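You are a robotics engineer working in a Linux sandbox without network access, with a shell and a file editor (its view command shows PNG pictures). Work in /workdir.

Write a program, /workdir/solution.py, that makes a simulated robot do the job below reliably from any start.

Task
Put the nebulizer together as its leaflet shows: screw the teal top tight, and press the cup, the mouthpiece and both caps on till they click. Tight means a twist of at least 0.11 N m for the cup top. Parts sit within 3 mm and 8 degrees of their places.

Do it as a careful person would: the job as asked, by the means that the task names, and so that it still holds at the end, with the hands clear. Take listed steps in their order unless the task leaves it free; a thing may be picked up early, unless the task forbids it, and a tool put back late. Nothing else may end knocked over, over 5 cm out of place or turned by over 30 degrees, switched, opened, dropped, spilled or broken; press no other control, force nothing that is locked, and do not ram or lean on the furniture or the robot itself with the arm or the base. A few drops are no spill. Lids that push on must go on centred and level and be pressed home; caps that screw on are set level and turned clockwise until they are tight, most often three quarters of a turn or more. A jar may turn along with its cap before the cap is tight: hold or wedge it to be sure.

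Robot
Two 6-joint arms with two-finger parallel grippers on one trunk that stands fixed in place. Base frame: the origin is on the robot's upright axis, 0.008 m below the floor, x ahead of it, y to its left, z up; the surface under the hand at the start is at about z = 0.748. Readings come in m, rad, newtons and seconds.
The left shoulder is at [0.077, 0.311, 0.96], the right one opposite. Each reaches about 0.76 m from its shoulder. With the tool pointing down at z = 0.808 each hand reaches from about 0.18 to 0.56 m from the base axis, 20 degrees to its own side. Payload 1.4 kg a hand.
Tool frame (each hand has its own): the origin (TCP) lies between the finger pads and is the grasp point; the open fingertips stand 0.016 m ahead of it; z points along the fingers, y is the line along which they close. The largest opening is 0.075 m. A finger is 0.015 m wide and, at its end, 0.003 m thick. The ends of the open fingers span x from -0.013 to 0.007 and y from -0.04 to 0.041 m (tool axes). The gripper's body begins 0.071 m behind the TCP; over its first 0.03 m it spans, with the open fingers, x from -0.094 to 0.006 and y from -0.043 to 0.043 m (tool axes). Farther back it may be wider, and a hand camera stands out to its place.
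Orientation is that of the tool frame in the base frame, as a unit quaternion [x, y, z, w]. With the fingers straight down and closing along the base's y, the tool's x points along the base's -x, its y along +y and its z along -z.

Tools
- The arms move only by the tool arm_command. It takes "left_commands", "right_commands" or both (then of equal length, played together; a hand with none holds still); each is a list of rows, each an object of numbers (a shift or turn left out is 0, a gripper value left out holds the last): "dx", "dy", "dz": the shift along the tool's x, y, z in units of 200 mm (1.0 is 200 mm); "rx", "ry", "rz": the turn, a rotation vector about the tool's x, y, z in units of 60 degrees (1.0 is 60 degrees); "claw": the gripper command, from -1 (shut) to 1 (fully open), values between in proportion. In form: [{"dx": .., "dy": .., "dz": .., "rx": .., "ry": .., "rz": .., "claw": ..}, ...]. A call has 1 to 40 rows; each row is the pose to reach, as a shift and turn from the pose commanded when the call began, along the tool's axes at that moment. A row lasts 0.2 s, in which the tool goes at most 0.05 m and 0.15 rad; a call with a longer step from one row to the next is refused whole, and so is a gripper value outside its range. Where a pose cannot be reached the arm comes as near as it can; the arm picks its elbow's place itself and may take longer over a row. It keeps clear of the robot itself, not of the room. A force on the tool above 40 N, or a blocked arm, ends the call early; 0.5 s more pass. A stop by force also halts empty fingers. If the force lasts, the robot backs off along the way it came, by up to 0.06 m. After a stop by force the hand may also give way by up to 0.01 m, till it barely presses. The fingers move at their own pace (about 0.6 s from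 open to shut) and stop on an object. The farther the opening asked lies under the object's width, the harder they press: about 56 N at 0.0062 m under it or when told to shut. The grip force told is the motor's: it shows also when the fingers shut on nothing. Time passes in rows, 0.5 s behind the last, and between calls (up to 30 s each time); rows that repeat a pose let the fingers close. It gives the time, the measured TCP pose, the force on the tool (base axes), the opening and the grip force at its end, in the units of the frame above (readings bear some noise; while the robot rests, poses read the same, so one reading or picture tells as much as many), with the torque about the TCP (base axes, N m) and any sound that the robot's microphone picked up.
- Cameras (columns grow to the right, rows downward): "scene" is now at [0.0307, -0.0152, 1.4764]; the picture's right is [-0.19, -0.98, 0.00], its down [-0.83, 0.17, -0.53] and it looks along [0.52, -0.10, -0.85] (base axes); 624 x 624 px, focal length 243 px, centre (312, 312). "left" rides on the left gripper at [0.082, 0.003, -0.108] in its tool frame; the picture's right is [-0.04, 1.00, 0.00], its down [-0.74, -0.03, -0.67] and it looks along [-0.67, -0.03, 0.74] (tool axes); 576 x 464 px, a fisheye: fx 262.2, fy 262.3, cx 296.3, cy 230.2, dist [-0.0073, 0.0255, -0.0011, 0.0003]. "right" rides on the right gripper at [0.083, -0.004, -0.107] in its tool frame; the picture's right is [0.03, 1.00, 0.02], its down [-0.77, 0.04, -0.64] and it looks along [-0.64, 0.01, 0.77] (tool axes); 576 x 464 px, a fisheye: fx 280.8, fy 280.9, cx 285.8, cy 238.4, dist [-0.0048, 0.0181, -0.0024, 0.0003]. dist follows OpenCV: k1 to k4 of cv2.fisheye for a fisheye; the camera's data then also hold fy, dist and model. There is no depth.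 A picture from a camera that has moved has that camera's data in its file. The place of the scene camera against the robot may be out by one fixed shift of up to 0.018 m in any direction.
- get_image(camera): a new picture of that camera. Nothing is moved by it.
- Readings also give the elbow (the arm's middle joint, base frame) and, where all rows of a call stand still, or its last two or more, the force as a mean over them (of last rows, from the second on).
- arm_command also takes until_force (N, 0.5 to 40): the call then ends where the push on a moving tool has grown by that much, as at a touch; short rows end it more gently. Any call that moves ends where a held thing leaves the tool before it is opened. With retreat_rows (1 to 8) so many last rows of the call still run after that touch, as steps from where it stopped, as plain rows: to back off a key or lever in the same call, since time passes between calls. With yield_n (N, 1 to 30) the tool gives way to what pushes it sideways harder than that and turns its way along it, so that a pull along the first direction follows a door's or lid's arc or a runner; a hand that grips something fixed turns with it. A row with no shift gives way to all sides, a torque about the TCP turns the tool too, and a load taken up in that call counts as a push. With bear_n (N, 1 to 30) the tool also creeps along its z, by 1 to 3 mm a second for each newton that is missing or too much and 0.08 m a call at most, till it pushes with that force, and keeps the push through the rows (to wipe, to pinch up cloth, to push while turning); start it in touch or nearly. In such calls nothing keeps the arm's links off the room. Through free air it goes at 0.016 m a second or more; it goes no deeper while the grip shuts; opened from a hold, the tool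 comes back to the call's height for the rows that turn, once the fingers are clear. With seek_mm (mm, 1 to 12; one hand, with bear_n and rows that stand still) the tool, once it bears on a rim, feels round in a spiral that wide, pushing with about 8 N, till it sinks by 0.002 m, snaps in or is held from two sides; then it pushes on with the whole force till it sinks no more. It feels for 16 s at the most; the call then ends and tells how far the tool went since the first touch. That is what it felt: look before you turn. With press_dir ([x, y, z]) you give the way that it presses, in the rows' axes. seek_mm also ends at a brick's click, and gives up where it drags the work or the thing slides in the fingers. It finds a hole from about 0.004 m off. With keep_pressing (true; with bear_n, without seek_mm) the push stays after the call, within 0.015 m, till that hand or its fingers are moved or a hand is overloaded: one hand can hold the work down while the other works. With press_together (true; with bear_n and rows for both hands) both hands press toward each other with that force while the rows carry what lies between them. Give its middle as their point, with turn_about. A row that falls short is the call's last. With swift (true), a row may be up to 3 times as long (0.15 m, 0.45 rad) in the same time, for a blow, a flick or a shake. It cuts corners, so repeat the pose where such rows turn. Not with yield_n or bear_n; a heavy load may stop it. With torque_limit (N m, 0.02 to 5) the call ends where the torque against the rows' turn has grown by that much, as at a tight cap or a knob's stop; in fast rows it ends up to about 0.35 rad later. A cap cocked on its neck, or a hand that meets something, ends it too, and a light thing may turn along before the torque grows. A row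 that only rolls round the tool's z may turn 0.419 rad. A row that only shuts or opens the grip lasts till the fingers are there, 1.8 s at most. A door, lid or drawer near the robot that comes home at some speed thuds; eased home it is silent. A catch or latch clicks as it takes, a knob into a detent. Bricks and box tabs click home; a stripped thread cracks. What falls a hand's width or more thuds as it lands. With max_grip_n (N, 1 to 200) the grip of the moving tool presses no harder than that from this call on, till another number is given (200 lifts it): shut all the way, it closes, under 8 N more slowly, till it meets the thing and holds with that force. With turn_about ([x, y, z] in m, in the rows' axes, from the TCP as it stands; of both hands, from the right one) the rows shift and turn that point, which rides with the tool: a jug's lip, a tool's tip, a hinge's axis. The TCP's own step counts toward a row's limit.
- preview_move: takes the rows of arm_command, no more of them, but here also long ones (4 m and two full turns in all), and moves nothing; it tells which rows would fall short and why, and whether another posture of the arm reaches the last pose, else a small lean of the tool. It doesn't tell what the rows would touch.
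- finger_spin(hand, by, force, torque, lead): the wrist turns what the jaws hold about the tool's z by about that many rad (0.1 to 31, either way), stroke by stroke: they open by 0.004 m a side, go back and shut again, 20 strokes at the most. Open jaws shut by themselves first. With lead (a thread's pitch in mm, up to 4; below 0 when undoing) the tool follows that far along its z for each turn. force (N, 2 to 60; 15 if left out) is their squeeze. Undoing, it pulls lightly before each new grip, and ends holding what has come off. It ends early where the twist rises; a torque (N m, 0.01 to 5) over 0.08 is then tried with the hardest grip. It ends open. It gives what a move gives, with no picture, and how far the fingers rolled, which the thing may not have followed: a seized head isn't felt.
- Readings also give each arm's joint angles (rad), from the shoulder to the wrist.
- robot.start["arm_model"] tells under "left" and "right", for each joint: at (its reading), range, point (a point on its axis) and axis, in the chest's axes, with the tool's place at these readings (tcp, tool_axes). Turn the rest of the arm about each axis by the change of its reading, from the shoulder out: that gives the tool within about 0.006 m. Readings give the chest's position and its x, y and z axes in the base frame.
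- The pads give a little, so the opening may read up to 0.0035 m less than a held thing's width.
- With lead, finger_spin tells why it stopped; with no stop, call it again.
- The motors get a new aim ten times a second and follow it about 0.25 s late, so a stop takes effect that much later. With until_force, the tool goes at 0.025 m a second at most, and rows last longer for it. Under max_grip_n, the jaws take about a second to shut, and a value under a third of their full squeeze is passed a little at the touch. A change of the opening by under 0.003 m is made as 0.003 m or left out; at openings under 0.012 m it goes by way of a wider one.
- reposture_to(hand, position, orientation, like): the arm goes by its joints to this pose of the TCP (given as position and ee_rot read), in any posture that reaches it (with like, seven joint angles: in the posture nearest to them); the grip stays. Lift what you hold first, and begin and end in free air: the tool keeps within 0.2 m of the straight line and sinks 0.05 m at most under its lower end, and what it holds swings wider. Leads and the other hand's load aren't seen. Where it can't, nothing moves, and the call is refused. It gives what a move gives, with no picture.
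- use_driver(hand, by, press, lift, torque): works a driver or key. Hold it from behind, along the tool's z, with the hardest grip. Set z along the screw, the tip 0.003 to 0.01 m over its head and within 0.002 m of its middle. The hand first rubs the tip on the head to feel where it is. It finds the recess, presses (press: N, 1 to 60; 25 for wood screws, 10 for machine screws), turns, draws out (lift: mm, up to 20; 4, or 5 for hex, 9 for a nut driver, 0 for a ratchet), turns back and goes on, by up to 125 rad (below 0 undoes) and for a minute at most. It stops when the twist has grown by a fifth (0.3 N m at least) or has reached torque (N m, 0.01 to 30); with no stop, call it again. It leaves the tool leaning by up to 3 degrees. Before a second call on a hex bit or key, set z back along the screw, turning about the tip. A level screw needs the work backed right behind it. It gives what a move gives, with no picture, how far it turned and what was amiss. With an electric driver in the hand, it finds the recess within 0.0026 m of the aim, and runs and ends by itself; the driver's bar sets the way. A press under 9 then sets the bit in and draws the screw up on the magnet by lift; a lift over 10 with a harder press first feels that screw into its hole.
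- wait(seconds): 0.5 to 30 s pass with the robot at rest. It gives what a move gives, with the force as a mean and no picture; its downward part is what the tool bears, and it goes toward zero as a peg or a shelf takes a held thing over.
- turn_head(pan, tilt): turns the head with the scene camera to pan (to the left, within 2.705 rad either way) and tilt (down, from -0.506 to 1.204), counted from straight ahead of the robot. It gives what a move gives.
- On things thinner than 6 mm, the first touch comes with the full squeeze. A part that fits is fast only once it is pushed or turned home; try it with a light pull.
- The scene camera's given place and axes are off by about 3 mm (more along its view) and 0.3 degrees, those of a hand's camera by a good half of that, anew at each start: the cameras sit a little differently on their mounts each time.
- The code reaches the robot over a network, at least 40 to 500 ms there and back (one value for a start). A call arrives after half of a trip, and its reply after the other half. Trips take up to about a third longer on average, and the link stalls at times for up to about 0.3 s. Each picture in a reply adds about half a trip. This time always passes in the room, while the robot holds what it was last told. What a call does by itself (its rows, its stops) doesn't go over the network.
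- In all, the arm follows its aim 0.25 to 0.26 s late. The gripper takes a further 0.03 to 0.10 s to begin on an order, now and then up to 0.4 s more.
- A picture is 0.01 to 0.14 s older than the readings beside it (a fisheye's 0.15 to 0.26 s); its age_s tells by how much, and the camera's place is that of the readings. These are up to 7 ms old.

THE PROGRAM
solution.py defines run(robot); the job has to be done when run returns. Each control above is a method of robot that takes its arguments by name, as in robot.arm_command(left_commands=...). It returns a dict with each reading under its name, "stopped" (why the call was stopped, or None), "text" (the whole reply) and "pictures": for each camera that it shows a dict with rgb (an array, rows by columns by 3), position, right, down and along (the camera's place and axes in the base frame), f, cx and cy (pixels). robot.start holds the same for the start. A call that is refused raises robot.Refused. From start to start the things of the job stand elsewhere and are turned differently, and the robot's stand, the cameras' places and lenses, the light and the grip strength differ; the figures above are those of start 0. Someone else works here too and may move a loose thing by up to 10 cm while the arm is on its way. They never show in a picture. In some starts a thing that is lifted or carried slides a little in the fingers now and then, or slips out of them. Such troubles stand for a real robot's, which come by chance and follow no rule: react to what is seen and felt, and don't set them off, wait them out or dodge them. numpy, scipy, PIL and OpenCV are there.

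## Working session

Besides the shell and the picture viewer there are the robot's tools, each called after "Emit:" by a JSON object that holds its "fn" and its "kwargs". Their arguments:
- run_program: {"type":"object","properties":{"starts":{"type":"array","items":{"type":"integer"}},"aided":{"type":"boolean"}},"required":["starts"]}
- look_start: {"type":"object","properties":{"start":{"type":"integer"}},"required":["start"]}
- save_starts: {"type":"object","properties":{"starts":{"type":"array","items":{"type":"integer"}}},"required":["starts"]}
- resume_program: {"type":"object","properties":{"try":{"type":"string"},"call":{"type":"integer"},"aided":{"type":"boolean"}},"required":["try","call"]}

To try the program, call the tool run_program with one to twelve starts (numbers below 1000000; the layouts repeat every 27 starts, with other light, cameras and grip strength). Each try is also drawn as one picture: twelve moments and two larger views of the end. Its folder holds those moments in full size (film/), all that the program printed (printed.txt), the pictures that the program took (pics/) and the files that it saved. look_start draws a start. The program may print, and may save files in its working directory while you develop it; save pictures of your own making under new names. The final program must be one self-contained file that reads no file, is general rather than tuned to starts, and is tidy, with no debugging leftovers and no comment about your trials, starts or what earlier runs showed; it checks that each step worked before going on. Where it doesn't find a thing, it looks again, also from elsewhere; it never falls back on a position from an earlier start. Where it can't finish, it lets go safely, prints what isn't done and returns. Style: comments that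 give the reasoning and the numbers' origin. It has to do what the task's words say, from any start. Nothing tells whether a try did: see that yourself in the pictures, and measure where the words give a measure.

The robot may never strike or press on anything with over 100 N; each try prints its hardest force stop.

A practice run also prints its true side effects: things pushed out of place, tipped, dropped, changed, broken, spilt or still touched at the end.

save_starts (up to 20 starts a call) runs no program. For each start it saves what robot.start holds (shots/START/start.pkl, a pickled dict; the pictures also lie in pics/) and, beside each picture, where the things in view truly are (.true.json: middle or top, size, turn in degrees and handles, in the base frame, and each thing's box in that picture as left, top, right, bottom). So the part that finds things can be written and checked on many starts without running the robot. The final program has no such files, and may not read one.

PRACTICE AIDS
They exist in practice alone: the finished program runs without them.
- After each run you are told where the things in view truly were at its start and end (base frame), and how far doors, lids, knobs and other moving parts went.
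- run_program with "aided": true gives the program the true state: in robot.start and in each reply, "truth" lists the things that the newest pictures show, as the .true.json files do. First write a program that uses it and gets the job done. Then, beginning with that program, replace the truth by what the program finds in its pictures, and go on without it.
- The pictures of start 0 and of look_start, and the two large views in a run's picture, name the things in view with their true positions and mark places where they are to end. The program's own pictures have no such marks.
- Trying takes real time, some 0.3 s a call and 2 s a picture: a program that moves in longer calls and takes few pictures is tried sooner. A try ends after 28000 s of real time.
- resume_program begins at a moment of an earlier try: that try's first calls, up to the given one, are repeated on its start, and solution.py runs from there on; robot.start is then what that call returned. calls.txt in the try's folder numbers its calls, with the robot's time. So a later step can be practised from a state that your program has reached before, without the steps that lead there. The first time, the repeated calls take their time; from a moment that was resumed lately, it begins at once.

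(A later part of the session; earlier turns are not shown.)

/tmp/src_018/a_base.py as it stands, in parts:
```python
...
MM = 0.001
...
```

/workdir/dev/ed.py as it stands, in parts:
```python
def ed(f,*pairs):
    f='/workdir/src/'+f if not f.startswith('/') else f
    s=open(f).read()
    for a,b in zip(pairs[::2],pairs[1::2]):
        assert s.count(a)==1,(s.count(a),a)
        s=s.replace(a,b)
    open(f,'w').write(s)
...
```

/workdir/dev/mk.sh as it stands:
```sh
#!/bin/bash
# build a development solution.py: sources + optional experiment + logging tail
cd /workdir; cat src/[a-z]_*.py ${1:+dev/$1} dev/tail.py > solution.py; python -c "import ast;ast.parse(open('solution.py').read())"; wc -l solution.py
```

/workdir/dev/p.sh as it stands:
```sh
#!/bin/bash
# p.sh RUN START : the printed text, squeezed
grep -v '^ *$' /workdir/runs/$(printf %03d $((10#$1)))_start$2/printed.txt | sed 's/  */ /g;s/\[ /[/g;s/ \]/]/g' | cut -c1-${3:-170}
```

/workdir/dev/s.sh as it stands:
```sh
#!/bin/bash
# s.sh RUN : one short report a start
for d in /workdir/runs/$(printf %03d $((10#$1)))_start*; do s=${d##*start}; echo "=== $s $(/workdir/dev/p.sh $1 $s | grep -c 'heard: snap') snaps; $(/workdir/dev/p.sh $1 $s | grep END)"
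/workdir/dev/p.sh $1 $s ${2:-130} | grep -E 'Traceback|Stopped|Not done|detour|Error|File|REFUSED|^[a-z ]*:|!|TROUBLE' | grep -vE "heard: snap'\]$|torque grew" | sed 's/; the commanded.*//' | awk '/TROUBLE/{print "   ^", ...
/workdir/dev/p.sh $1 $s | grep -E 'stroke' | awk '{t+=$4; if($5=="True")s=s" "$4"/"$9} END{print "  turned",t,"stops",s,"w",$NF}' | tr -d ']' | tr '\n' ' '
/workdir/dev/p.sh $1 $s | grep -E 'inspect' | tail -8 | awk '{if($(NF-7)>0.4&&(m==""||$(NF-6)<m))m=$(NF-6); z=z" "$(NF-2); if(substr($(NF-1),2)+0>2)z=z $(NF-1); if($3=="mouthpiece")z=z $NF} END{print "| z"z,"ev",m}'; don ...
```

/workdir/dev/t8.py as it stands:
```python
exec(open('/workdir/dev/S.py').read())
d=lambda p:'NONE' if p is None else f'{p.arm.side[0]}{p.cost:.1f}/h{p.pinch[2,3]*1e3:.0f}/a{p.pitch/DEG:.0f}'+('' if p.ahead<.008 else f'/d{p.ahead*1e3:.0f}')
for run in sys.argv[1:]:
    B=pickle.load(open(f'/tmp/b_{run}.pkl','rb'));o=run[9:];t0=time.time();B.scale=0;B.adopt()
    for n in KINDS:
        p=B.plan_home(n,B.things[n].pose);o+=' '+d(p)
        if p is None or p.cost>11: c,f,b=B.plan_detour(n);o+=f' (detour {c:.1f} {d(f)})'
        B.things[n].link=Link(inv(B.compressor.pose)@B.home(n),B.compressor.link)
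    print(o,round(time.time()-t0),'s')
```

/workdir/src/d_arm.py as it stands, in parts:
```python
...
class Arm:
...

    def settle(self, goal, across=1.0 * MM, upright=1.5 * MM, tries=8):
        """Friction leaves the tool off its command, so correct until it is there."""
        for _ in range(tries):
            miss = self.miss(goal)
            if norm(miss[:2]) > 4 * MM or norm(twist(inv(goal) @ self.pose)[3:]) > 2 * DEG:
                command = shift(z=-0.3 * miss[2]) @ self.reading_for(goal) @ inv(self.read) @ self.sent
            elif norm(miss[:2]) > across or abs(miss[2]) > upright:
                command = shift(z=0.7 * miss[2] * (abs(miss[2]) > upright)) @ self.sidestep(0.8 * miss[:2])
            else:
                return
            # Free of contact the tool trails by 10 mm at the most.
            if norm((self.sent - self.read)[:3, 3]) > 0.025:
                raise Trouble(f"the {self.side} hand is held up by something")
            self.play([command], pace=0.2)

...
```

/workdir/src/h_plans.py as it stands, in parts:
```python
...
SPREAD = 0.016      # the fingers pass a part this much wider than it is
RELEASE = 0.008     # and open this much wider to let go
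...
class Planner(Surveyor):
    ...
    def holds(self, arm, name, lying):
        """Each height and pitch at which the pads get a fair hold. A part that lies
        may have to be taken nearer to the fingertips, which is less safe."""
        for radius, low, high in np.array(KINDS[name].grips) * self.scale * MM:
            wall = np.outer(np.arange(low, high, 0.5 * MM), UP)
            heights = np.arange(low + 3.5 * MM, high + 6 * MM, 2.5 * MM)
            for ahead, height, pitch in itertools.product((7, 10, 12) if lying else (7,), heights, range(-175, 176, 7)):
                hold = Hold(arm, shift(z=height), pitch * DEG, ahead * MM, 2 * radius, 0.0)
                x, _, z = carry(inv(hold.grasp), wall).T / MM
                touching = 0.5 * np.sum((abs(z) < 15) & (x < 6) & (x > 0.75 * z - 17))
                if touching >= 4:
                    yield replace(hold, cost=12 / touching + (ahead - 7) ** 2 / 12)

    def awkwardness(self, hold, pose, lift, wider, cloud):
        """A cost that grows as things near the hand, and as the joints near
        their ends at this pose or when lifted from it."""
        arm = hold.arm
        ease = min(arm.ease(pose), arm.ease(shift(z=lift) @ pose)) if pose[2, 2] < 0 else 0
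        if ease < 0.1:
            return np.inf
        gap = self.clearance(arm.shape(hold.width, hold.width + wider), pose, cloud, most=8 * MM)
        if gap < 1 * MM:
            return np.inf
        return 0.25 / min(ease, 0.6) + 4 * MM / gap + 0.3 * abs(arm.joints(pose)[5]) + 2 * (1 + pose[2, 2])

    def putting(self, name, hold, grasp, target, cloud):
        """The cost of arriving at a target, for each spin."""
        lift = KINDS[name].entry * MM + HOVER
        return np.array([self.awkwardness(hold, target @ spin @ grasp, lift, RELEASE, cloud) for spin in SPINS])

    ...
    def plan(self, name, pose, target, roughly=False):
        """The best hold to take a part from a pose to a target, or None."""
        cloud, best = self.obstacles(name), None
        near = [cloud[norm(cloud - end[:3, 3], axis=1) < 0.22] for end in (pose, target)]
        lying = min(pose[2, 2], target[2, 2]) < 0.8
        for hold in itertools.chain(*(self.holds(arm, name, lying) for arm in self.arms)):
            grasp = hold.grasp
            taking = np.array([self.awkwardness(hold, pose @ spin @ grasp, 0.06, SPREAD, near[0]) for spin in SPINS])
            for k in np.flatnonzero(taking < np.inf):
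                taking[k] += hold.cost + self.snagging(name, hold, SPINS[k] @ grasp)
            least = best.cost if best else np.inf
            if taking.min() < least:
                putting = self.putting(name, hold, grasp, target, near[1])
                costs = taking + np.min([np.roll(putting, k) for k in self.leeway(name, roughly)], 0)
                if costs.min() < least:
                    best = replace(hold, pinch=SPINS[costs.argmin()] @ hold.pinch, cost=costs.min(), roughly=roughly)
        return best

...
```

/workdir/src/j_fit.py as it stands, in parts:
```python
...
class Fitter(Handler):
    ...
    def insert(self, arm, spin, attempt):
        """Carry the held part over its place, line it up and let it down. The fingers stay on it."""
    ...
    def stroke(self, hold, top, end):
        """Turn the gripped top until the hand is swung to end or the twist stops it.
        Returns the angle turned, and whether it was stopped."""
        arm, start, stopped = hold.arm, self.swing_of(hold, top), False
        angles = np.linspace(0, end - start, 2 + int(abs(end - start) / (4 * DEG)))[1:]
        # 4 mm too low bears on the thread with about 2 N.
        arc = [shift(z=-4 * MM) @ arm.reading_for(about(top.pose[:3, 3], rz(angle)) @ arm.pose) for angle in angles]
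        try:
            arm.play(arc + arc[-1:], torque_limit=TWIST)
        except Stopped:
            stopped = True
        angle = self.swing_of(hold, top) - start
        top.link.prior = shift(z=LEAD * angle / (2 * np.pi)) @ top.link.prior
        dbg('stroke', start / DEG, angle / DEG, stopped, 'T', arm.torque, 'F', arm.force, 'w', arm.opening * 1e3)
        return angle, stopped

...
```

View /tmp/a.png

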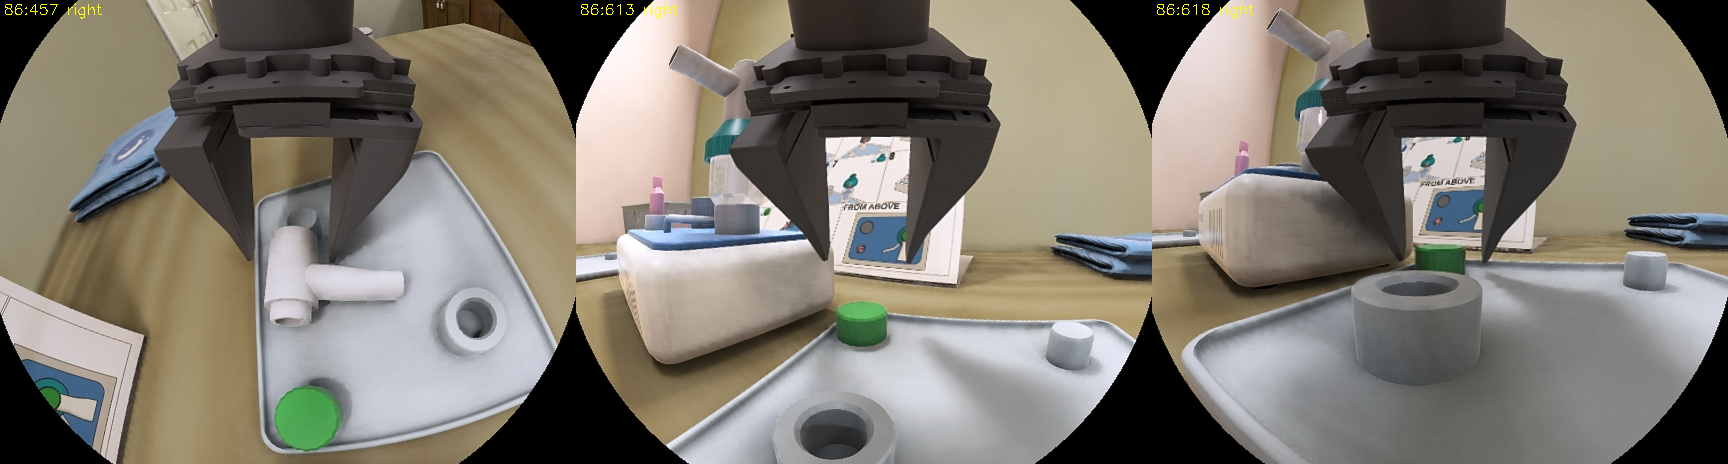

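```bash
cd /workdir; cat > /tmp/e5.py <<'EOF'
import sys;sys.path.insert(0,'/workdir/dev')
from ed import *
ed('h_plans.py','def awkwardness(self, hold, pose, lift, wider, cloud):','def awkwardness(self, hold, pose, lift, wider, margin, cloud):',
'''"""A cost that grows as things near the hand, and as the joints near
        their ends at this pose or when lifted from it."""''','''"""A cost that grows as things come within a margin of the hand, and as
        the joints near their ends at this pose or when lifted from it."""''',
'+ 4 * MM / gap +','+ (margin / gap) ** 2 +','lift, RELEASE, cloud)','lift, RELEASE, 3 * MM, cloud)','0.06, SPREAD, near[0])','0.06, SPREAD, 6 * MM, near[0])',
'np.arange(low + 3.5 * MM, high + 6 * MM, 2.5 * MM)','np.arange(low + 3.5 * MM, high + 9 * MM, min(2.5 * MM, (high - low) / 9))')
ed('j_fit.py','''        except Stopped:
            stopped = True
''','''        except Stopped as why:
            stopped = "torque" in str(why)
            if not stopped:
                raise
''')
ed('d_arm.py','''        for _ in range(tries):
            miss = self.miss(goal)
''','''        for again in range(8):
            # A sticking joint may jump to and fro across the goal, so grow less fussy.
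            miss, slack = self.miss(goal), max(1, again / 3)
''','''elif norm(miss[:2]) > across or abs(miss[2]) > upright:''','''elif norm(miss[:2]) > across * slack or abs(miss[2]) > upright:''',
'def settle(self, goal, across=1.0 * MM, upright=1.5 * MM, tries=8):','def settle(self, goal, across, upright):')
EOF
python /tmp/e5.py; bash dev/all.sh t8.py | sort; for d in runs/019_* runs/020_*; do grep -E 'slide' $d/printed.txt | awk -v s=${d##*/} '$4>$3+0.03{print s,$0}'; done
```

```text
Still running in the background as job /tmp/bash_jobs.1000/48d18da165df (pid 9330).
```

```bash
cat /tmp/bash_jobs.1000/48d18da165df/std*
```

```text
1 l6.2/h29/a49 l4.7/h24/a49 l4.3/h32/a35 r21.5/h42/a84/d12 (detour 5.4 r4.2/h54/a105) r5.4/h47/a49 r4.6/h42/a28 r5.3/h42/a28 r6.5/h18/a28 160 s
12 l5.7/h32/a49 l3.9/h20/a42 l3.9/h35/a28 r10.3/h27/a-63 r5.0/h48/a49 r4.1/h45/a21 r7.7/h12/a-63/d10 r5.0/h18/a28 43 s
15 l5.4/h30/a28 l3.9/h22/a28 l3.5/h32/a21 r3.6/h41/a42 l4.8/h48/a42 r5.0/h46/a49 r5.6/h47/a49 r5.9/h21/a49 25 s
21 l6.4/h29/a42 l4.3/h22/a35 l4.0/h32/a28 r6.9/h29/a-42/d10 l5.4/h46/a49 r4.4/h40/a28 r5.7/h42/a35 r6.1/h18/a35 30 s
27 l5.9/h29/a42 l4.2/h24/a35 l3.9/h32/a28 r5.9/h54/a-63 l5.2/h45/a42 r4.5/h40/a21 r4.9/h39/a28 r6.6/h18/a28 30 s
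31 l5.8/h29/a42 l4.1/h24/a35 l3.8/h29/a21 r6.0/h42/a-42 l5.0/h46/a42 r4.9/h42/a42 r5.0/h39/a42 r7.5/h23/a49 28 s
32 l5.8/h29/a42 l4.1/h24/a35 l3.9/h32/a28 r3.1/h37/a28 l5.4/h47/a49 r4.8/h42/a35 r18.9/h9/a-70/d12 (detour 11.6 r8.9/h12/a-84/d12) r6.4/h19/a49 420 s
34 l5.3/h27/a21 l3.6/h19/a21 l3.5/h29/a14 r3.1/h38/a28 l4.9/h46/a42 r4.7/h43/a28 r8.1/h12/a-63/d10 r5.9/h18/a35 33 s
36 l5.8/h29/a28 l3.6/h22/a21 l3.5/h29/a14 r7.4/h45/a84/d10 l4.9/h47/a42 r4.8/h43/a42 r5.3/h44/a42 l7.4/h21/a49 28 s
44 l5.6/h30/a28 l4.1/h27/a35 l3.5/h32/a21 r2.8/h37/a21 l4.8/h50/a42 r4.4/h45/a28 r4.7/h45/a28 r5.3/h18/a28 29 s
8 r5.7/h30/a42 r4.3/h25/a42 l4.6/h35/a42 r3.0/h38/a28 r5.0/h48/a49 r4.4/h43/a28 r4.6/h42/a35 r6.9/h22/a49 25 s
```

```bash
cd /workdir; sed -i 's|cost=12 / touching + (ahead|cost=10 / (touching - 2) + (ahead|' src/h_plans.py; dev/mk.sh
```

```text
2123 solution.py
```

Emit:
{"fn": "run_program", "kwargs": {"starts": [69,71,75,76,77,78,79,80,85,90,93,113], "aided": true}}

```text
start 69: the program ran to its end; ended at 844 s after 586 calls; force stops 0; side effects: none; picture: runs/021_start69/film.png
truly, at the start (base frame, m): nebulizer compressor middle [0.548, 0.054, 0.785], turned -68.0 degrees; air filter middle [0.451, 0.233, 0.761], turned 168.0 degrees; saline vial middle [0.508, 0.346, 0.774], turned -2.0 degrees; mist baffle middle [0.499, 0.25, 0.772], turned -55.0 degrees; filter cap middle [0.534, 0.286, 0.764], turned 103.0 degrees; medicine cup middle [0.503, -0.143, 0.778], turned -139.0 degrees; cup top middle [0.531, -0.331, 0.765], turned -40.0 degrees; mouthpiece middle [0.581, -0.201, 0.773], turned -176.0 degrees; valve cap middle [0.558, -0.138, 0.756], turned 130.0 degrees; nebulizer filter tray middle [0.478, 0.289, 0.753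], turned -100.0 degrees
truly, at the end (base frame, m): nebulizer compressor middle [0.548, 0.054, 0.785], turned -68.0 degrees; saline vial middle [0.501, 0.097, 0.832], turned -28.0 degrees; mist baffle middle [0.573, 0.011, 0.857], turned -78.0 degrees; filter cap middle [0.551, 0.117, 0.823], turned 37.0 degrees; medicine cup middle [0.574, 0.011, 0.839], turned -134.0 degrees; cup top middle [0.574, 0.011, 0.88], turned 76.0 degrees; mouthpiece middle [0.553, 0.004, 0.911], turned -70.0 degrees; valve cap middle [0.573, 0.011, 0.937], turned 137.0 degrees; nebulizer filter tray middle [0.478, 0.289, 0.753], turned -100.0 degrees; nebulizer cup tray middle [0.535, -0.185, 0.755], turned -86.0 degrees

start 71: the program ran to its end; ended at 827 s after 540 calls; force stops 0; side effects: none; picture: runs/021_start71/film.png
truly, at the start (base frame, m): nebulizer compressor middle [0.508, -0.014, 0.786], turned -99.0 degrees; air filter middle [0.501, 0.184, 0.761], turned -88.0 degrees; saline vial middle [0.509, 0.329, 0.77], turned 86.0 degrees; mist baffle middle [0.579, 0.231, 0.772], turned 150.0 degrees; filter cap middle [0.499, 0.291, 0.764], turned 65.0 degrees; medicine cup middle [0.422, -0.149, 0.777], turned -51.0 degrees; cup top middle [0.44, -0.345, 0.765], turned -24.0 degrees; mouthpiece middle [0.5, -0.25, 0.774], turned 169.0 degrees; valve cap middle [0.509, -0.179, 0.756], turned 155.0 degrees; nebulizer cup tray middle [0.464, -0.222, 0.754], turned -101.0 degrees; nebulizer filter tray middle [0.538, 0.231, 0.752], turned -88.0 degrees
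truly, at the end (base frame, m): nebulizer compressor middle [0.508, -0.014, 0.786], turned -99.0 degrees; saline vial middle [0.488, 0.05, 0.835], turned 60.0 degrees; mist baffle middle [0.508, -0.066, 0.861], turned 112.0 degrees; filter cap middle [0.545, 0.041, 0.825], turned 11.0 degrees; medicine cup middle [0.509, -0.066, 0.843], turned -39.0 degrees; cup top middle [0.509, -0.066, 0.885], turned -140.0 degrees; mouthpiece middle [0.486, -0.063, 0.918], turned -98.0 degrees; valve cap middle [0.509, -0.066, 0.945], turned 159.0 degrees; nebulizer cup tray middle [0.463, -0.223, 0.754], turned -101.0 degrees; nebulizer filter tray middle [0.538, 0.231, 0.752], turned -88.0 degrees

start 75: the program ran to its end; ended at 1116 s after 653 calls; force stops 0; side effects: none; picture: runs/021_start75/film.png
truly, at the start (base frame, m): nebulizer compressor middle [0.545, -0.029, 0.785], turned -107.0 degrees; air filter middle [0.551, 0.18, 0.762], turned -104.0 degrees; saline vial middle [0.57, 0.269, 0.774], turned -71.0 degrees; mist baffle middle [0.587, 0.224, 0.772], turned 98.0 degrees; filter cap middle [0.532, 0.214, 0.765], turned -59.0 degrees; medicine cup middle [0.451, -0.211, 0.769], turned 131.0 degrees; cup top middle [0.471, -0.362, 0.766], turned 159.0 degrees; mouthpiece middle [0.498, -0.251, 0.773], turned 161.0 degrees; valve cap middle [0.529, -0.175, 0.758], turned 45.0 degrees; nebulizer cup tray middle [0.47, -0.221, 0.756], turned -109.0 degrees
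truly, at the end (base frame, m): nebulizer compressor middle [0.545, -0.029, 0.785], turned -107.0 degrees; saline vial middle [0.536, 0.029, 0.827], turned -102.0 degrees; mist baffle middle [0.539, -0.075, 0.85], turned 66.0 degrees; filter cap middle [0.584, 0.014, 0.819], turned -89.0 degrees; medicine cup middle [0.539, -0.075, 0.834], turned 139.0 degrees; cup top middle [0.539, -0.075, 0.871], turned 130.0 degrees; mouthpiece middle [0.521, -0.068, 0.9], turned -110.0 degrees; valve cap middle [0.539, -0.075, 0.924], turned 24.0 degrees; nebulizer cup tray middle [0.469, -0.222, 0.756], turned -109.0 degrees; nebulizer filter tray middle [0.577, 0.222, 0.755], turned -95.0 degrees

start 76: the program ran to its end; ended at 1237 s after 807 calls; force stops 0; side effects: none; picture: runs/021_start76/film.png
truly, at the start (base frame, m): nebulizer compressor middle [0.596, -0.041, 0.779], turned -74.0 degrees; air filter middle [0.5, 0.188, 0.756], turned -106.0 degrees; saline vial middle [0.549, 0.234, 0.768], turned 1.0 degrees; mist baffle middle [0.556, 0.199, 0.766], turned 85.0 degrees; filter cap middle [0.495, 0.274, 0.759], turned 53.0 degrees; medicine cup middle [0.542, -0.213, 0.772], turned -92.0 degrees; cup top middle [0.543, -0.278, 0.764], turned -158.0 degrees; mouthpiece middle [0.611, -0.279, 0.767], turned 177.0 degrees; valve cap middle [0.623, -0.21, 0.751], turned -38.0 degrees; nebulizer filter tray middle [0.521, 0.221, 0.748], turned -81.0 degrees; nebulizer cup tray middle [0.574, -0.257, 0.749], turned -93.0 degrees
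truly, at the end (base frame, m): nebulizer compressor middle [0.596, -0.041, 0.779], turned -74.0 degrees; saline vial middle [0.554, 0.005, 0.825], turned 6.0 degrees; mist baffle middle [0.617, -0.085, 0.849], turned 71.0 degrees; filter cap middle [0.606, 0.02, 0.816], turned 25.0 degrees; medicine cup middle [0.618, -0.085, 0.832], turned -74.0 degrees; cup top middle [0.618, -0.085, 0.871], turned -135.0 degrees; mouthpiece middle [0.597, -0.09, 0.902], turned -77.0 degrees; valve cap middle [0.617, -0.085, 0.928], turned -35.0 degrees; nebulizer filter tray middle [0.521, 0.221, 0.748], turned -81.0 degrees; nebulizer cup tray middle [0.571, -0.258, 0.749], turned -94.0 degrees

start 77: the program ran to its end; ended at 1137 s after 630 calls; force stops 0; side effects: none; picture: runs/021_start77/film.png
truly, at the start (base frame, m): nebulizer compressor middle [0.554, -0.083, 0.787], turned -75.0 degrees; air filter middle [0.498, 0.109, 0.762], turned -79.0 degrees; saline vial middle [0.525, 0.222, 0.775], turned -155.0 degrees; mist baffle middle [0.54, 0.142, 0.773], turned -159.0 degrees; filter cap middle [0.497, 0.189, 0.766], turned -71.0 degrees; medicine cup middle [0.488, -0.27, 0.779], turned -82.0 degrees; cup top middle [0.584, -0.422, 0.767], turned -126.0 degrees; mouthpiece middle [0.572, -0.324, 0.775], turned -172.0 degrees; valve cap middle [0.575, -0.255, 0.757], turned 94.0 degrees; nebulizer cup tray middle [0.53, -0.309, 0.756], turned -82.0 degrees; nebulizer filter tray middle [0.527, 0.16, 0.754], turned -79.0 degrees
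truly, at the end (base frame, m): nebulizer compressor middle [0.554, -0.083, 0.787], turned -75.0 degrees; saline vial middle [0.511, -0.034, 0.835], turned -169.0 degrees; mist baffle middle [0.576, -0.13, 0.861], turned 172.0 degrees; filter cap middle [0.565, -0.019, 0.826], turned -102.0 degrees; medicine cup middle [0.576, -0.13, 0.843], turned -72.0 degrees; cup top middle [0.576, -0.13, 0.884], turned 160.0 degrees; mouthpiece middle [0.555, -0.135, 0.917], turned -76.0 degrees; valve cap middle [0.576, -0.129, 0.943], turned 113.0 degrees; nebulizer cup tray middle [0.524, -0.309, 0.756], turned -82.0 degrees; nebulizer filter tray middle [0.527, 0.16, 0.754], turned -79.0 degrees

start 78: the program ran to its end; ended at 1089 s after 624 calls; force stops 0; side effects: none; picture: runs/021_start78/film.png
truly, at the start (base frame, m): nebulizer compressor middle [0.555, 0.002, 0.779], turned -91.0 degrees; air filter middle [0.497, 0.191, 0.756], turned -30.0 degrees; saline vial middle [0.519, 0.238, 0.768], turned 2.0 degrees; mist baffle middle [0.529, 0.165, 0.766], turned 165.0 degrees; filter cap middle [0.495, 0.265, 0.759], turned 48.0 degrees; medicine cup middle [0.527, -0.205, 0.763], turned 50.0 degrees; cup top middle [0.507, -0.288, 0.764], turned -65.0 degrees; mouthpiece middle [0.572, -0.267, 0.768], turned -176.0 degrees; valve cap middle [0.564, -0.191, 0.751], turned 46.0 degrees; nebulizer cup tray middle [0.531, -0.251, 0.749], turned -84.0 degrees
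truly, at the end (base frame, m): nebulizer compressor middle [0.555, 0.002, 0.779], turned -91.0 degrees; saline vial middle [0.528, 0.058, 0.825], turned -29.0 degrees; mist baffle middle [0.562, -0.046, 0.849], turned 146.0 degrees; filter cap middle [0.582, 0.058, 0.816], turned 36.0 degrees; medicine cup middle [0.563, -0.046, 0.832], turned -114.0 degrees; cup top middle [0.563, -0.046, 0.871], turned -60.0 degrees; mouthpiece middle [0.542, -0.046, 0.903], turned -91.0 degrees; valve cap middle [0.563, -0.046, 0.928], turned 75.0 degrees; nebulizer cup tray middle [0.532, -0.245, 0.749], turned -85.0 degrees; nebulizer filter tray middle [0.528, 0.212, 0.748], turned -86.0 degrees

start 79: the program ran to its end; ended at 783 s after 569 calls; force stops 0; side effects: none; picture: runs/021_start79/film.png
truly, at the start (base frame, m): nebulizer compressor middle [0.521, -0.087, 0.789], turned -93.0 degrees; air filter middle [0.482, 0.142, 0.766], turned 99.0 degrees; saline vial middle [0.521, 0.174, 0.778], turned -112.0 degrees; mist baffle middle [0.57, 0.103, 0.776], turned 164.0 degrees; filter cap middle [0.512, 0.25, 0.769], turned 118.0 degrees; medicine cup middle [0.43, -0.24, 0.782], turned -114.0 degrees; cup top middle [0.407, -0.33, 0.774], turned 119.0 degrees; mouthpiece middle [0.472, -0.325, 0.777], turned 156.0 degrees; valve cap middle [0.485, -0.246, 0.761], turned -125.0 degrees; nebulizer cup tray middle [0.445, -0.292, 0.759], turned -114.0 degrees; nebulizer filter tray middle [0.539, 0.175, 0.758], turned -107.0 degrees
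truly, at the end (base frame, m): nebulizer compressor middle [0.521, -0.087, 0.789], turned -93.0 degrees; saline vial middle [0.496, -0.03, 0.834], turned -133.0 degrees; mist baffle middle [0.527, -0.134, 0.858], turned 143.0 degrees; filter cap middle [0.549, -0.032, 0.826], turned 99.0 degrees; medicine cup middle [0.527, -0.135, 0.842], turned -116.0 degrees; cup top middle [0.527, -0.135, 0.88], turned 12.0 degrees; mouthpiece middle [0.506, -0.134, 0.911], turned -92.0 degrees; valve cap middle [0.527, -0.135, 0.936], turned -127.0 degrees; nebulizer cup tray middle [0.443, -0.293, 0.759], turned -113.0 degrees; nebulizer filter tray middle [0.539, 0.175, 0.758], turned -107.0 degrees

start 80: the program ran to its end; ended at 856 s after 589 calls; force stops 0; side effects: none; picture: runs/021_start80/film.png
truly, at the start (base frame, m): nebulizer compressor middle [0.512, -0.145, 0.786], turned -96.0 degrees; air filter middle [0.48, 0.059, 0.762], turned -101.0 degrees; saline vial middle [0.506, 0.083, 0.774], turned -20.0 degrees; mist baffle middle [0.535, 0.031, 0.772], turned -19.0 degrees; filter cap middle [0.522, 0.159, 0.765], turned -67.0 degrees; medicine cup middle [0.424, -0.342, 0.769], turned 146.0 degrees; cup top middle [0.39, -0.48, 0.766], turned 176.0 degrees; mouthpiece middle [0.485, -0.373, 0.774], turned 178.0 degrees; valve cap middle [0.474, -0.291, 0.756], turned -154.0 degrees; nebulizer cup tray middle [0.447, -0.351, 0.755], turned -92.0 degrees; nebulizer leaflet middle [0.731, -0.21, 0.877], turned -98.0 degrees
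truly, at the end (base frame, m): nebulizer compressor middle [0.512, -0.145, 0.786], turned -96.0 degrees; saline vial middle [0.49, -0.086, 0.832], turned 35.0 degrees; mist baffle middle [0.514, -0.195, 0.857], turned -57.0 degrees; filter cap middle [0.545, -0.091, 0.823], turned -85.0 degrees; medicine cup middle [0.515, -0.195, 0.839], turned 159.0 degrees; cup top middle [0.515, -0.195, 0.879], turned 124.0 degrees; mouthpiece middle [0.494, -0.193, 0.912], turned -95.0 degrees; valve cap middle [0.517, -0.195, 0.937], turned 170.0 degrees; nebulizer cup tray middle [0.445, -0.351, 0.755], turned -92.0 degrees

start 85: the program ran to its end; ended at 1010 s after 694 calls; force stops 0; side effects: none; picture: runs/021_start85/film.png
truly, at the start (base frame, m): nebulizer compressor middle [0.557, 0.043, 0.785], turned -88.0 degrees; air filter middle [0.456, 0.204, 0.763], turned 94.0 degrees; saline vial middle [0.52, 0.24, 0.774], turned 52.0 degrees; mist baffle middle [0.533, 0.177, 0.772], turned -77.0 degrees; filter cap middle [0.494, 0.282, 0.766], turned 145.0 degrees; medicine cup middle [0.531, -0.24, 0.77], turned 103.0 degrees; cup top middle [0.543, -0.343, 0.767], turned 108.0 degrees; mouthpiece middle [0.572, -0.198, 0.774], turned -158.0 degrees; valve cap middle [0.538, -0.144, 0.758], turned 95.0 degrees; nebulizer filter tray middle [0.505, 0.241, 0.755], turned -85.0 degrees; nebulizer cup tray middle [0.531, -0.194, 0.757], turned -68.0 degrees
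truly, at the end (base frame, m): nebulizer compressor middle [0.557, 0.043, 0.785], turned -88.0 degrees; saline vial middle [0.528, 0.096, 0.829], turned 56.0 degrees; mist baffle middle [0.566, -0.003, 0.853], turned -105.0 degrees; filter cap middle [0.58, 0.098, 0.821], turned 116.0 degrees; medicine cup middle [0.567, -0.003, 0.836], turned -89.0 degrees; cup top middle [0.567, -0.003, 0.874], turned 167.0 degrees; mouthpiece middle [0.546, -0.003, 0.904], turned -89.0 degrees; valve cap middle [0.566, -0.003, 0.928], turned 108.0 degrees; nebulizer filter tray middle [0.505, 0.241, 0.755], turned -85.0 degrees; nebulizer cup tray middle [0.528, -0.194, 0.757], turned -69.0 degrees

start 90: the program ran to its end; ended at 872 s after 594 calls; force stops 0; side effects: none; picture: runs/021_start90/film.png
truly, at the start (base frame, m): nebulizer compressor middle [0.537, 0.055, 0.774], turned -76.0 degrees; air filter middle [0.415, 0.243, 0.751], turned 68.0 degrees; saline vial middle [0.496, 0.254, 0.763], turned 157.0 degrees; mist baffle middle [0.484, 0.197, 0.761], turned 166.0 degrees; filter cap middle [0.415, 0.291, 0.754], turned 81.0 degrees; medicine cup middle [0.49, -0.21, 0.758], turned -80.0 degrees; cup top middle [0.54, -0.332, 0.755], turned 69.0 degrees; mouthpiece middle [0.567, -0.196, 0.762], turned -174.0 degrees; valve cap middle [0.543, -0.127, 0.746], turned -87.0 degrees; nebulizer filter tray middle [0.475, 0.252, 0.743], turned -83.0 degrees; nebulizer cup tray middle [0.527, -0.18, 0.744], turned -84.0 degrees
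truly, at the end (base frame, m): nebulizer compressor middle [0.537, 0.055, 0.774], turned -76.0 degrees; saline vial middle [0.497, 0.101, 0.819], turned 128.0 degrees; mist baffle middle [0.556, 0.01, 0.843], turned 150.0 degrees; filter cap middle [0.549, 0.115, 0.81], turned 66.0 degrees; medicine cup middle [0.556, 0.01, 0.826], turned -166.0 degrees; cup top middle [0.556, 0.01, 0.865], turned -151.0 degrees; mouthpiece middle [0.536, 0.005, 0.896], turned -76.0 degrees; valve cap middle [0.557, 0.01, 0.921], turned -88.0 degrees; nebulizer filter tray middle [0.468, 0.253, 0.743], turned -82.0 degrees; nebulizer cup tray middle [0.526, -0.18, 0.744], turned -84.0 degrees

start 93: the program ran to its end; ended at 1167 s after 707 calls; force stops 0; side effects: none; picture: runs/021_start93/film.png
truly, at the start (base frame, m): nebulizer compressor middle [0.534, -0.083, 0.776], turned -99.0 degrees; air filter middle [0.496, 0.101, 0.751], turned -97.0 degrees; saline vial middle [0.589, 0.159, 0.764], turned -150.0 degrees; mist baffle middle [0.568, 0.124, 0.762], turned 110.0 degrees; filter cap middle [0.521, 0.177, 0.754], turned 20.0 degrees; medicine cup middle [0.477, -0.319, 0.758], turned 6.0 degrees; cup top middle [0.424, -0.339, 0.759], turned 165.0 degrees; mouthpiece middle [0.531, -0.357, 0.752], turned -78.0 degrees; valve cap middle [0.545, -0.282, 0.745], turned -133.0 degrees; nebulizer cup tray middle [0.486, -0.31, 0.744], turned -116.0 degrees
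truly, at the end (base frame, m): nebulizer compressor middle [0.534, -0.083, 0.776], turned -99.0 degrees; saline vial middle [0.514, -0.019, 0.825], turned -161.0 degrees; mist baffle middle [0.534, -0.136, 0.851], turned 85.0 degrees; filter cap middle [0.571, -0.027, 0.816], turned -3.0 degrees; medicine cup middle [0.534, -0.135, 0.833], turned 132.0 degrees; cup top middle [0.534, -0.135, 0.875], turned -136.0 degrees; mouthpiece middle [0.512, -0.132, 0.908], turned -98.0 degrees; valve cap middle [0.534, -0.135, 0.935], turned -113.0 degrees; nebulizer cup tray middle [0.485, -0.31, 0.744], turned -116.0 degrees; nebulizer filter tray middle [0.54, 0.142, 0.742], turned -97.0 degrees

start 113: the program ran to its end; ended at 943 s after 669 calls; force stops 0; side effects: none; picture: runs/021_start113/film.png
truly, at the start (base frame, m): nebulizer compressor middle [0.551, -0.011, 0.771], turned -89.0 degrees; air filter middle [0.44, 0.179, 0.748], turned -72.0 degrees; saline vial middle [0.445, 0.247, 0.76], turned 65.0 degrees; mist baffle middle [0.483, 0.19, 0.758], turned 110.0 degrees; filter cap middle [0.416, 0.277, 0.751], turned 5.0 degrees; medicine cup middle [0.52, -0.179, 0.764], turned -137.0 degrees; cup top middle [0.565, -0.333, 0.752], turned -76.0 degrees; mouthpiece middle [0.586, -0.208, 0.749], turned -177.0 degrees; valve cap middle [0.592, -0.139, 0.744], turned 167.0 degrees; nebulizer filter tray middle [0.461, 0.228, 0.741], turned -72.0 degrees; nebulizer cup tray middle [0.56, -0.212, 0.742], turned -78.0 degrees
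truly, at the end (base frame, m): nebulizer compressor middle [0.551, -0.011, 0.771], turned -89.0 degrees; saline vial middle [0.523, 0.042, 0.815], turned 52.0 degrees; mist baffle middle [0.56, -0.058, 0.838], turned 81.0 degrees; filter cap middle [0.575, 0.043, 0.806], turned -25.0 degrees; medicine cup middle [0.56, -0.057, 0.822], turned -121.0 degrees; cup top middle [0.56, -0.057, 0.859], turned 69.0 degrees; mouthpiece middle [0.54, -0.058, 0.889], turned -89.0 degrees; valve cap middle [0.56, -0.057, 0.913], turned -175.0 degrees; nebulizer filter tray middle [0.461, 0.228, 0.741], turned -72.0 degrees; nebulizer cup tray middle [0.557, -0.213, 0.742], turned -77.0 degrees
```

```bash
cd /workdir; dev/s.sh 21 | cut -c1-200
```

```text
=== 113 4 snaps; END calls 670 pics 149 cpu 538
[437] detour 12.83
  turned -608.93 stops  -3.41/-0.12 -1.65/-0.17 w 18.9 | z 60.8 60.9 61.3 65.5 87.2 111.0 138.2y0 180.1 ev 0.39
=== 69 4 snaps; END calls 587 pics 132 cpu 114
  turned -646.26 stops  -75.85/-0.1 -3.76/-0.16 w 20.7 | z 60.7 60.6 60.3 64.1 86.5 110.8 136.9y-2 179.1 ev 0.31
=== 71 4 snaps; END calls 541 pics 131 cpu 126
 !382 stopped in row 1 (right hand): the held thing left the tool
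  turned -866.58 stops  -128.32/-0.16 -7.15/-0.18 w 21.1 | z 60.7 60.5 60.8 65.3 87.1 111.4 138.2y1 180.4 ev 0.24
=== 75 4 snaps; END calls 654 pics 142 cpu 157
medicine cup: the left camera cannot get a view < [226] post_watcher
 !232 None ['right hand out of reach, approached as far as the arm can: row 21 (row 21: the arm would meet the other arm; short by
medicine cup: the right hand was stopped: out of reach < [232] travel
 !239 None ['right hand out of reach, approached as far as the arm can: row 21 (row 21: the arm would meet the other arm; short by
medicine cup: the right hand was stopped: out of reach < [239] travel
  turned -781.49 stops  -93.52/-0.07 -2.39/-0.18 w 18.7 | z 61.4 61.6 61.1 65.5 87.5 111.8 138.6y-3 181.1 ev 0.28
=== 76 4 snaps; END calls 808 pics 186 cpu 196
filter cap: the filter cap is no longer where it was < [103] pick
saline vial: the saline vial has not gone into its place < [228] bring
 !790 stopped in row 6 (right hand): the arm was blocked
  turned -712.72 stops  -11.52/-0.09 -3.14/-0.11 w 19.9 | z 61.5 61.5 61.4 65.4 87.3 111.1 137.9y-3 180.8 ev 0.25
=== 77 4 snaps; END calls 631 pics 134 cpu 131
  turned -834.42 stops  -35.24/-0.07 -3.0/-0.16 w 21.3 | z 61.6 61.4 60.9 65.5 87.5 111.2 138.3y-1 179.9 ev 0.3
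=== 78 4 snaps; END calls 625 pics 141 cpu 316
[211] detour inf
medicine cup: the medicine cup cannot be taken as it seems to lie < [211] advance
  turned -739.1 stops  -27.79/-0.06 -2.74/-0.13 w 19.8 | z 60.8 60.8 60.8 64.8 86.7 110.7 138.6y0 180.5 ev 0.16
=== 79 4 snaps; END calls 570 pics 132 cpu 117
  turned -841.29 stops  -36.85/-0.09 -3.68/-0.16 w 19.8 | z 61.5 61.5 60.5 65.6 86.7 110.8 138.0y1 180.1 ev 0.32
=== 80 4 snaps; END calls 590 pics 134 cpu 139
  turned -812.69 stops  -16.14/-0.08 -4.49/-0.06 w 20.3 | z 61.1 61.0 60.8 64.6 87.2 110.7 138.8y1 180.2 ev 0.28
=== 85 4 snaps; END calls 695 pics 151 cpu 141
air filter: the air filter has not gone into its place < [84] bring
  turned -689.36 stops  -18.49/-0.13 -1.94/-0.1 w 19.2 | z 61.5 61.6 60.9 65.1 87.7 111.5 138.5y-1 180.3 ev 0.21
=== 90 4 snaps; END calls 595 pics 135 cpu 131
 !437 stopped in row 2 (right hand): the held thing left the tool
  turned -640.37 stops  -62.07/-0.08 -5.75/-0.17 w 19.6 | z 60.5 60.5 60.6 64.7 86.8 110.9 138.2y0 180.3 ev 0.38
=== 93 4 snaps; END calls 708 pics 151 cpu 321
[215] detour 8.01
  turned -687.07 stops  -32.17/-0.04 -2.66/-0.15 w 21.4 | z 61.1 61.8 61.2 65.6 87.3 111.5 138.1y1 180.1 ev 0.28
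```

```bash
cd /workdir; r(){ dev/p.sh $1 $2 175 | awk -F'[][!]' -v a=$3 -v b=$4 '$2+0>=a && $2+0<=b'; echo; }; r 21 76 190 260; r 21 76 765 800; r 21 85 40 110; r 21 80 545 600 | grep -v inspect
```

```text
[195] ms [0.29 0.29 0.49] [-1.2 -1.7 1.1] [2.3 -2. 0.5 -0.9 0.7 -0.4] E -216.4 62.7 3.8 t1 y72 T -218.7 58.0 4.7 t0 y75
[199] grip 13.0 14.13 13.5
[210] ms [0.28 0.43 0.88 0.62] [0.7 0.6 -1.1] [1. 0.4 -0.2] [-2.1 0. 0.4 -0.3 0.2 0.] E -2.6 -2.2 113.3 t1 y90 T -1.9 -2.1 111.8 t0 y94
[215] ms [0.32 0.41 0.88 0.63] [-0. 0.3 0.4] [-0.1 0.1 -0.1] [0.2 0. -0.5 -0. 0.1 0.] E -0.9 -0.2 86.0 t1 y90 T 0.5 -0.7 85.0 t0 y94
[219] ms [0.33 0.36 0.88 0.6] [-0. 0.3 -0.1] [0.3 0.4 -0.1] [-0.1 0. -0.2 0.1 -0.1 0.] E -0.5 0.2 79.1 t1 y90 T 0.8 0.3 79.1 t0 y94
[226] lowered 7 rubs 0 stalled 0.0 [-0.33 0.2 0.04] T 0.8 0.3 61.2 t0 y94
[228] slide 0.12 0.17 [1.25 -0.09 10.04 0.05 3.02 0.01]
[228] ms [0.13 0.22 0.9 0.62] [-0.1 -0.1 -0.3] [-0.3 0.1 0.1] [0.1 -0. 0. -0.1 0.1 0.] E 0.3 0.3 71.4 t3 y90 T 0.8 0.3 61.2 t0 y94
[228] TROUBLE bring
[257] lowered 15 rubs 0 stalled 7.38 [-4.21 3.67 -15.32] T -140.0 -185.2 0.8 t2 y92

[765] ms [0.46 0.45 0.13 0.74] [0.8 0.8 1.3] [0.3 0.2 -0.2] [-0.3 -0. 0. 0. 0.8 0.] E -0.7 0.2 196.8 t3 y75 T -0.3 -0.3 196.7 t0 y39
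[770] ms [0.44 0.42 0.13 0.74] [-0.1 -0.8 -0.1] [-0.1 -0.2 -0.1] [0. -0. 0. 0.1 0. 0.] E 0.4 0.0 193.7 t0 y75 T 0.6 -0.6 193.7 t3 y39
[783] lowered 13 rubs 1 stalled 9.44 [0.54 1.4 -0.93] T -0.3 -0.3 182.7 t5 y39
[785] ms [0.38 0.4 0.13 0.74] [-1.1 1.5 -0.5] [0.4 0. -0.3] [-0.3 -0.1 -0.7 0.2 -2.4 0.] E -0.4 -0.1 181.5 t4 y75 T -0.3 -0.3 182.7 t5 y39
[786] p 5 [0.81 0.57 3.22] [1.1 0.6 4.8]
[787] p 10 [-0.29 0.37 -0.18] [-3.3 -1.8 8.2]
[788] p 15 [-0.89 0.07 -2.58] [-1.2 0.1 15.2]
[789] p 20 [-2.79 -1.03 -7.08] [-2.9 -0.4 18.7]
 !790 stopped in row 6 (right hand): the arm was blocked; the commanded pose is now the measured one ['heard: snap', 'stopped in row 6 (right hand): the arm was blocked; the c
[800] ms [0.49 0.46 0.13 0.73] [0.3 -1.5 0.2] [-0.2 0.2 0.3] [0.3 -0.3 0.7 1.1 -1. 0.] E -0.5 0.2 180.7 t1 y75 T -0.3 -0.3 180.8 t1 y39

[43] ms [0.45 0.86 0.52] [0.3 0.9 0.8] [0.1 0.4 0.3 -0.5 -0.7 -0.1] E -114.2 -123.0 3.9 t2 y85 T -113.9 -124.9 4.6 t0 y-178
[49] ms [0.37 0.65 0.48] [0.5 -0.5 -0.9] [-0.1 -0.5 0.6 0.1 0.1 -0.] E -113.7 -123.1 4.6 t2 y85 T -113.9 -124.9 4.6 t0 y-178
[54] grip 13.5 19.35 10.7
[64] ms [0.3 0.28 0.94 0.66] [1.4 1.3 0.1] [0.7 0.4 -0.2] [-0.6 0. -0.4 0. 1.6 0.] E -5.7 -0.9 111.8 t1 y61 T -5.1 -1.5 112.1 t1 y158
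[68] ms [0.28 0.3 0.94 0.65] [-0.4 -0.1 -0.2] [0.1 -0.1 0.] [0.5 0.1 -0.3 0.1 -0.9 0.] E 2.1 0.9 89.3 t1 y59 T 2.2 0.3 89.3 t0 y157
[74] slide 0.27 0.28 [-0.17 0. -0.02 0.01 -0.52 0.]
[74] ms [0.18 0.3 0.94 0.65] [0.4 -1. 0.4] [-0.1 -0. 0.1] [-0.2 0. -0. 0. -0.5 0.] E 1.1 -0.2 79.4 t2 y60 T 1.1 -1.7 80.0 t1 y157
[82] lowered 8 rubs 0 stalled 0.0 [-0.35 0.28 -1.03] T -0.9 -0.6 62.5 t1 y158
[84] slide 0.1 0.17 [1.06 0.03 5.4 -0.19 3.54 -0.01]
[84] ms [0.18 0.12 0.89 0.64] [0.1 0.7 -0.2] [-0.1 -0. 0.1] [0.1 0. -0. -0. 0.2 0.] E -2.4 -1.5 67.8 t2 y60 T -0.9 -0.6 62.5 t1 y158
[84] TROUBLE bring

[550] ms [0.43 0.52 0.11 0.75] [-1. -0.1 1.] [0.1 2. -1.2] [-0.1 -0. 0.3 -0.1 0.9 0.] E 2.3 -0.8 221.5 t2 y60 T 3.2 -1.9 221.2 t3 y-94
[555] ms [0.37 0.48 0.11 0.75] [0. 0.4 -0.2] [0.2 0.5 -0.4] [0.1 0.1 -0. -0.1 0.1 0.] E 0.2 0.7 201.4 t1 y60 T 1.1 -0.2 200.7 t2 y-94
[558] ms [0.38 0.4 0.11 0.76] [-0.2 -0.3 -0.3] [-0. 0.4 -0.3] [0. 0. -0.1 -0.1 -0.4 0.] E 0.4 0.1 195.0 t1 y60 T 1.2 -1.2 193.9 t3 y-94
[567] lowered 9 rubs 0 stalled 6.67 [-2.8 -0.91 -1.91] T -0.1 1.6 182.2 t2 y-94
[569] ms [0.33 0.44 0.11 0.75] [-0.3 -0.2 -0.2] [-0.3 -0.9 -0.8] [-0.6 0. -0.5 0. -2.5 0.] E -1.2 3.3 181.7 t3 y60 T -0.1 1.6 182.2 t2 y-94
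[570] p 5 [4.42 -0.85 10.52] [-1.8 -0.1 8.4]
[571] p 10 [4.02 -0.45 9.12] [-2.7 -0.4 11.]
 !572 None ['heard: snap']
[572] p 15 [1.82 -2.15 6.42] [-2.9 -1.4 16.3]
[582] ms [0.46 0.49 0.11 0.74] [0.5 -0.3 0.1] [0.6 -0.5 1.3] [-0.2 0.3 1.1 0.2 -0.4 0.] E -0.9 1.8 181.0 t0 y60 T -0.1 1.6 180.2 t2 y-94
```

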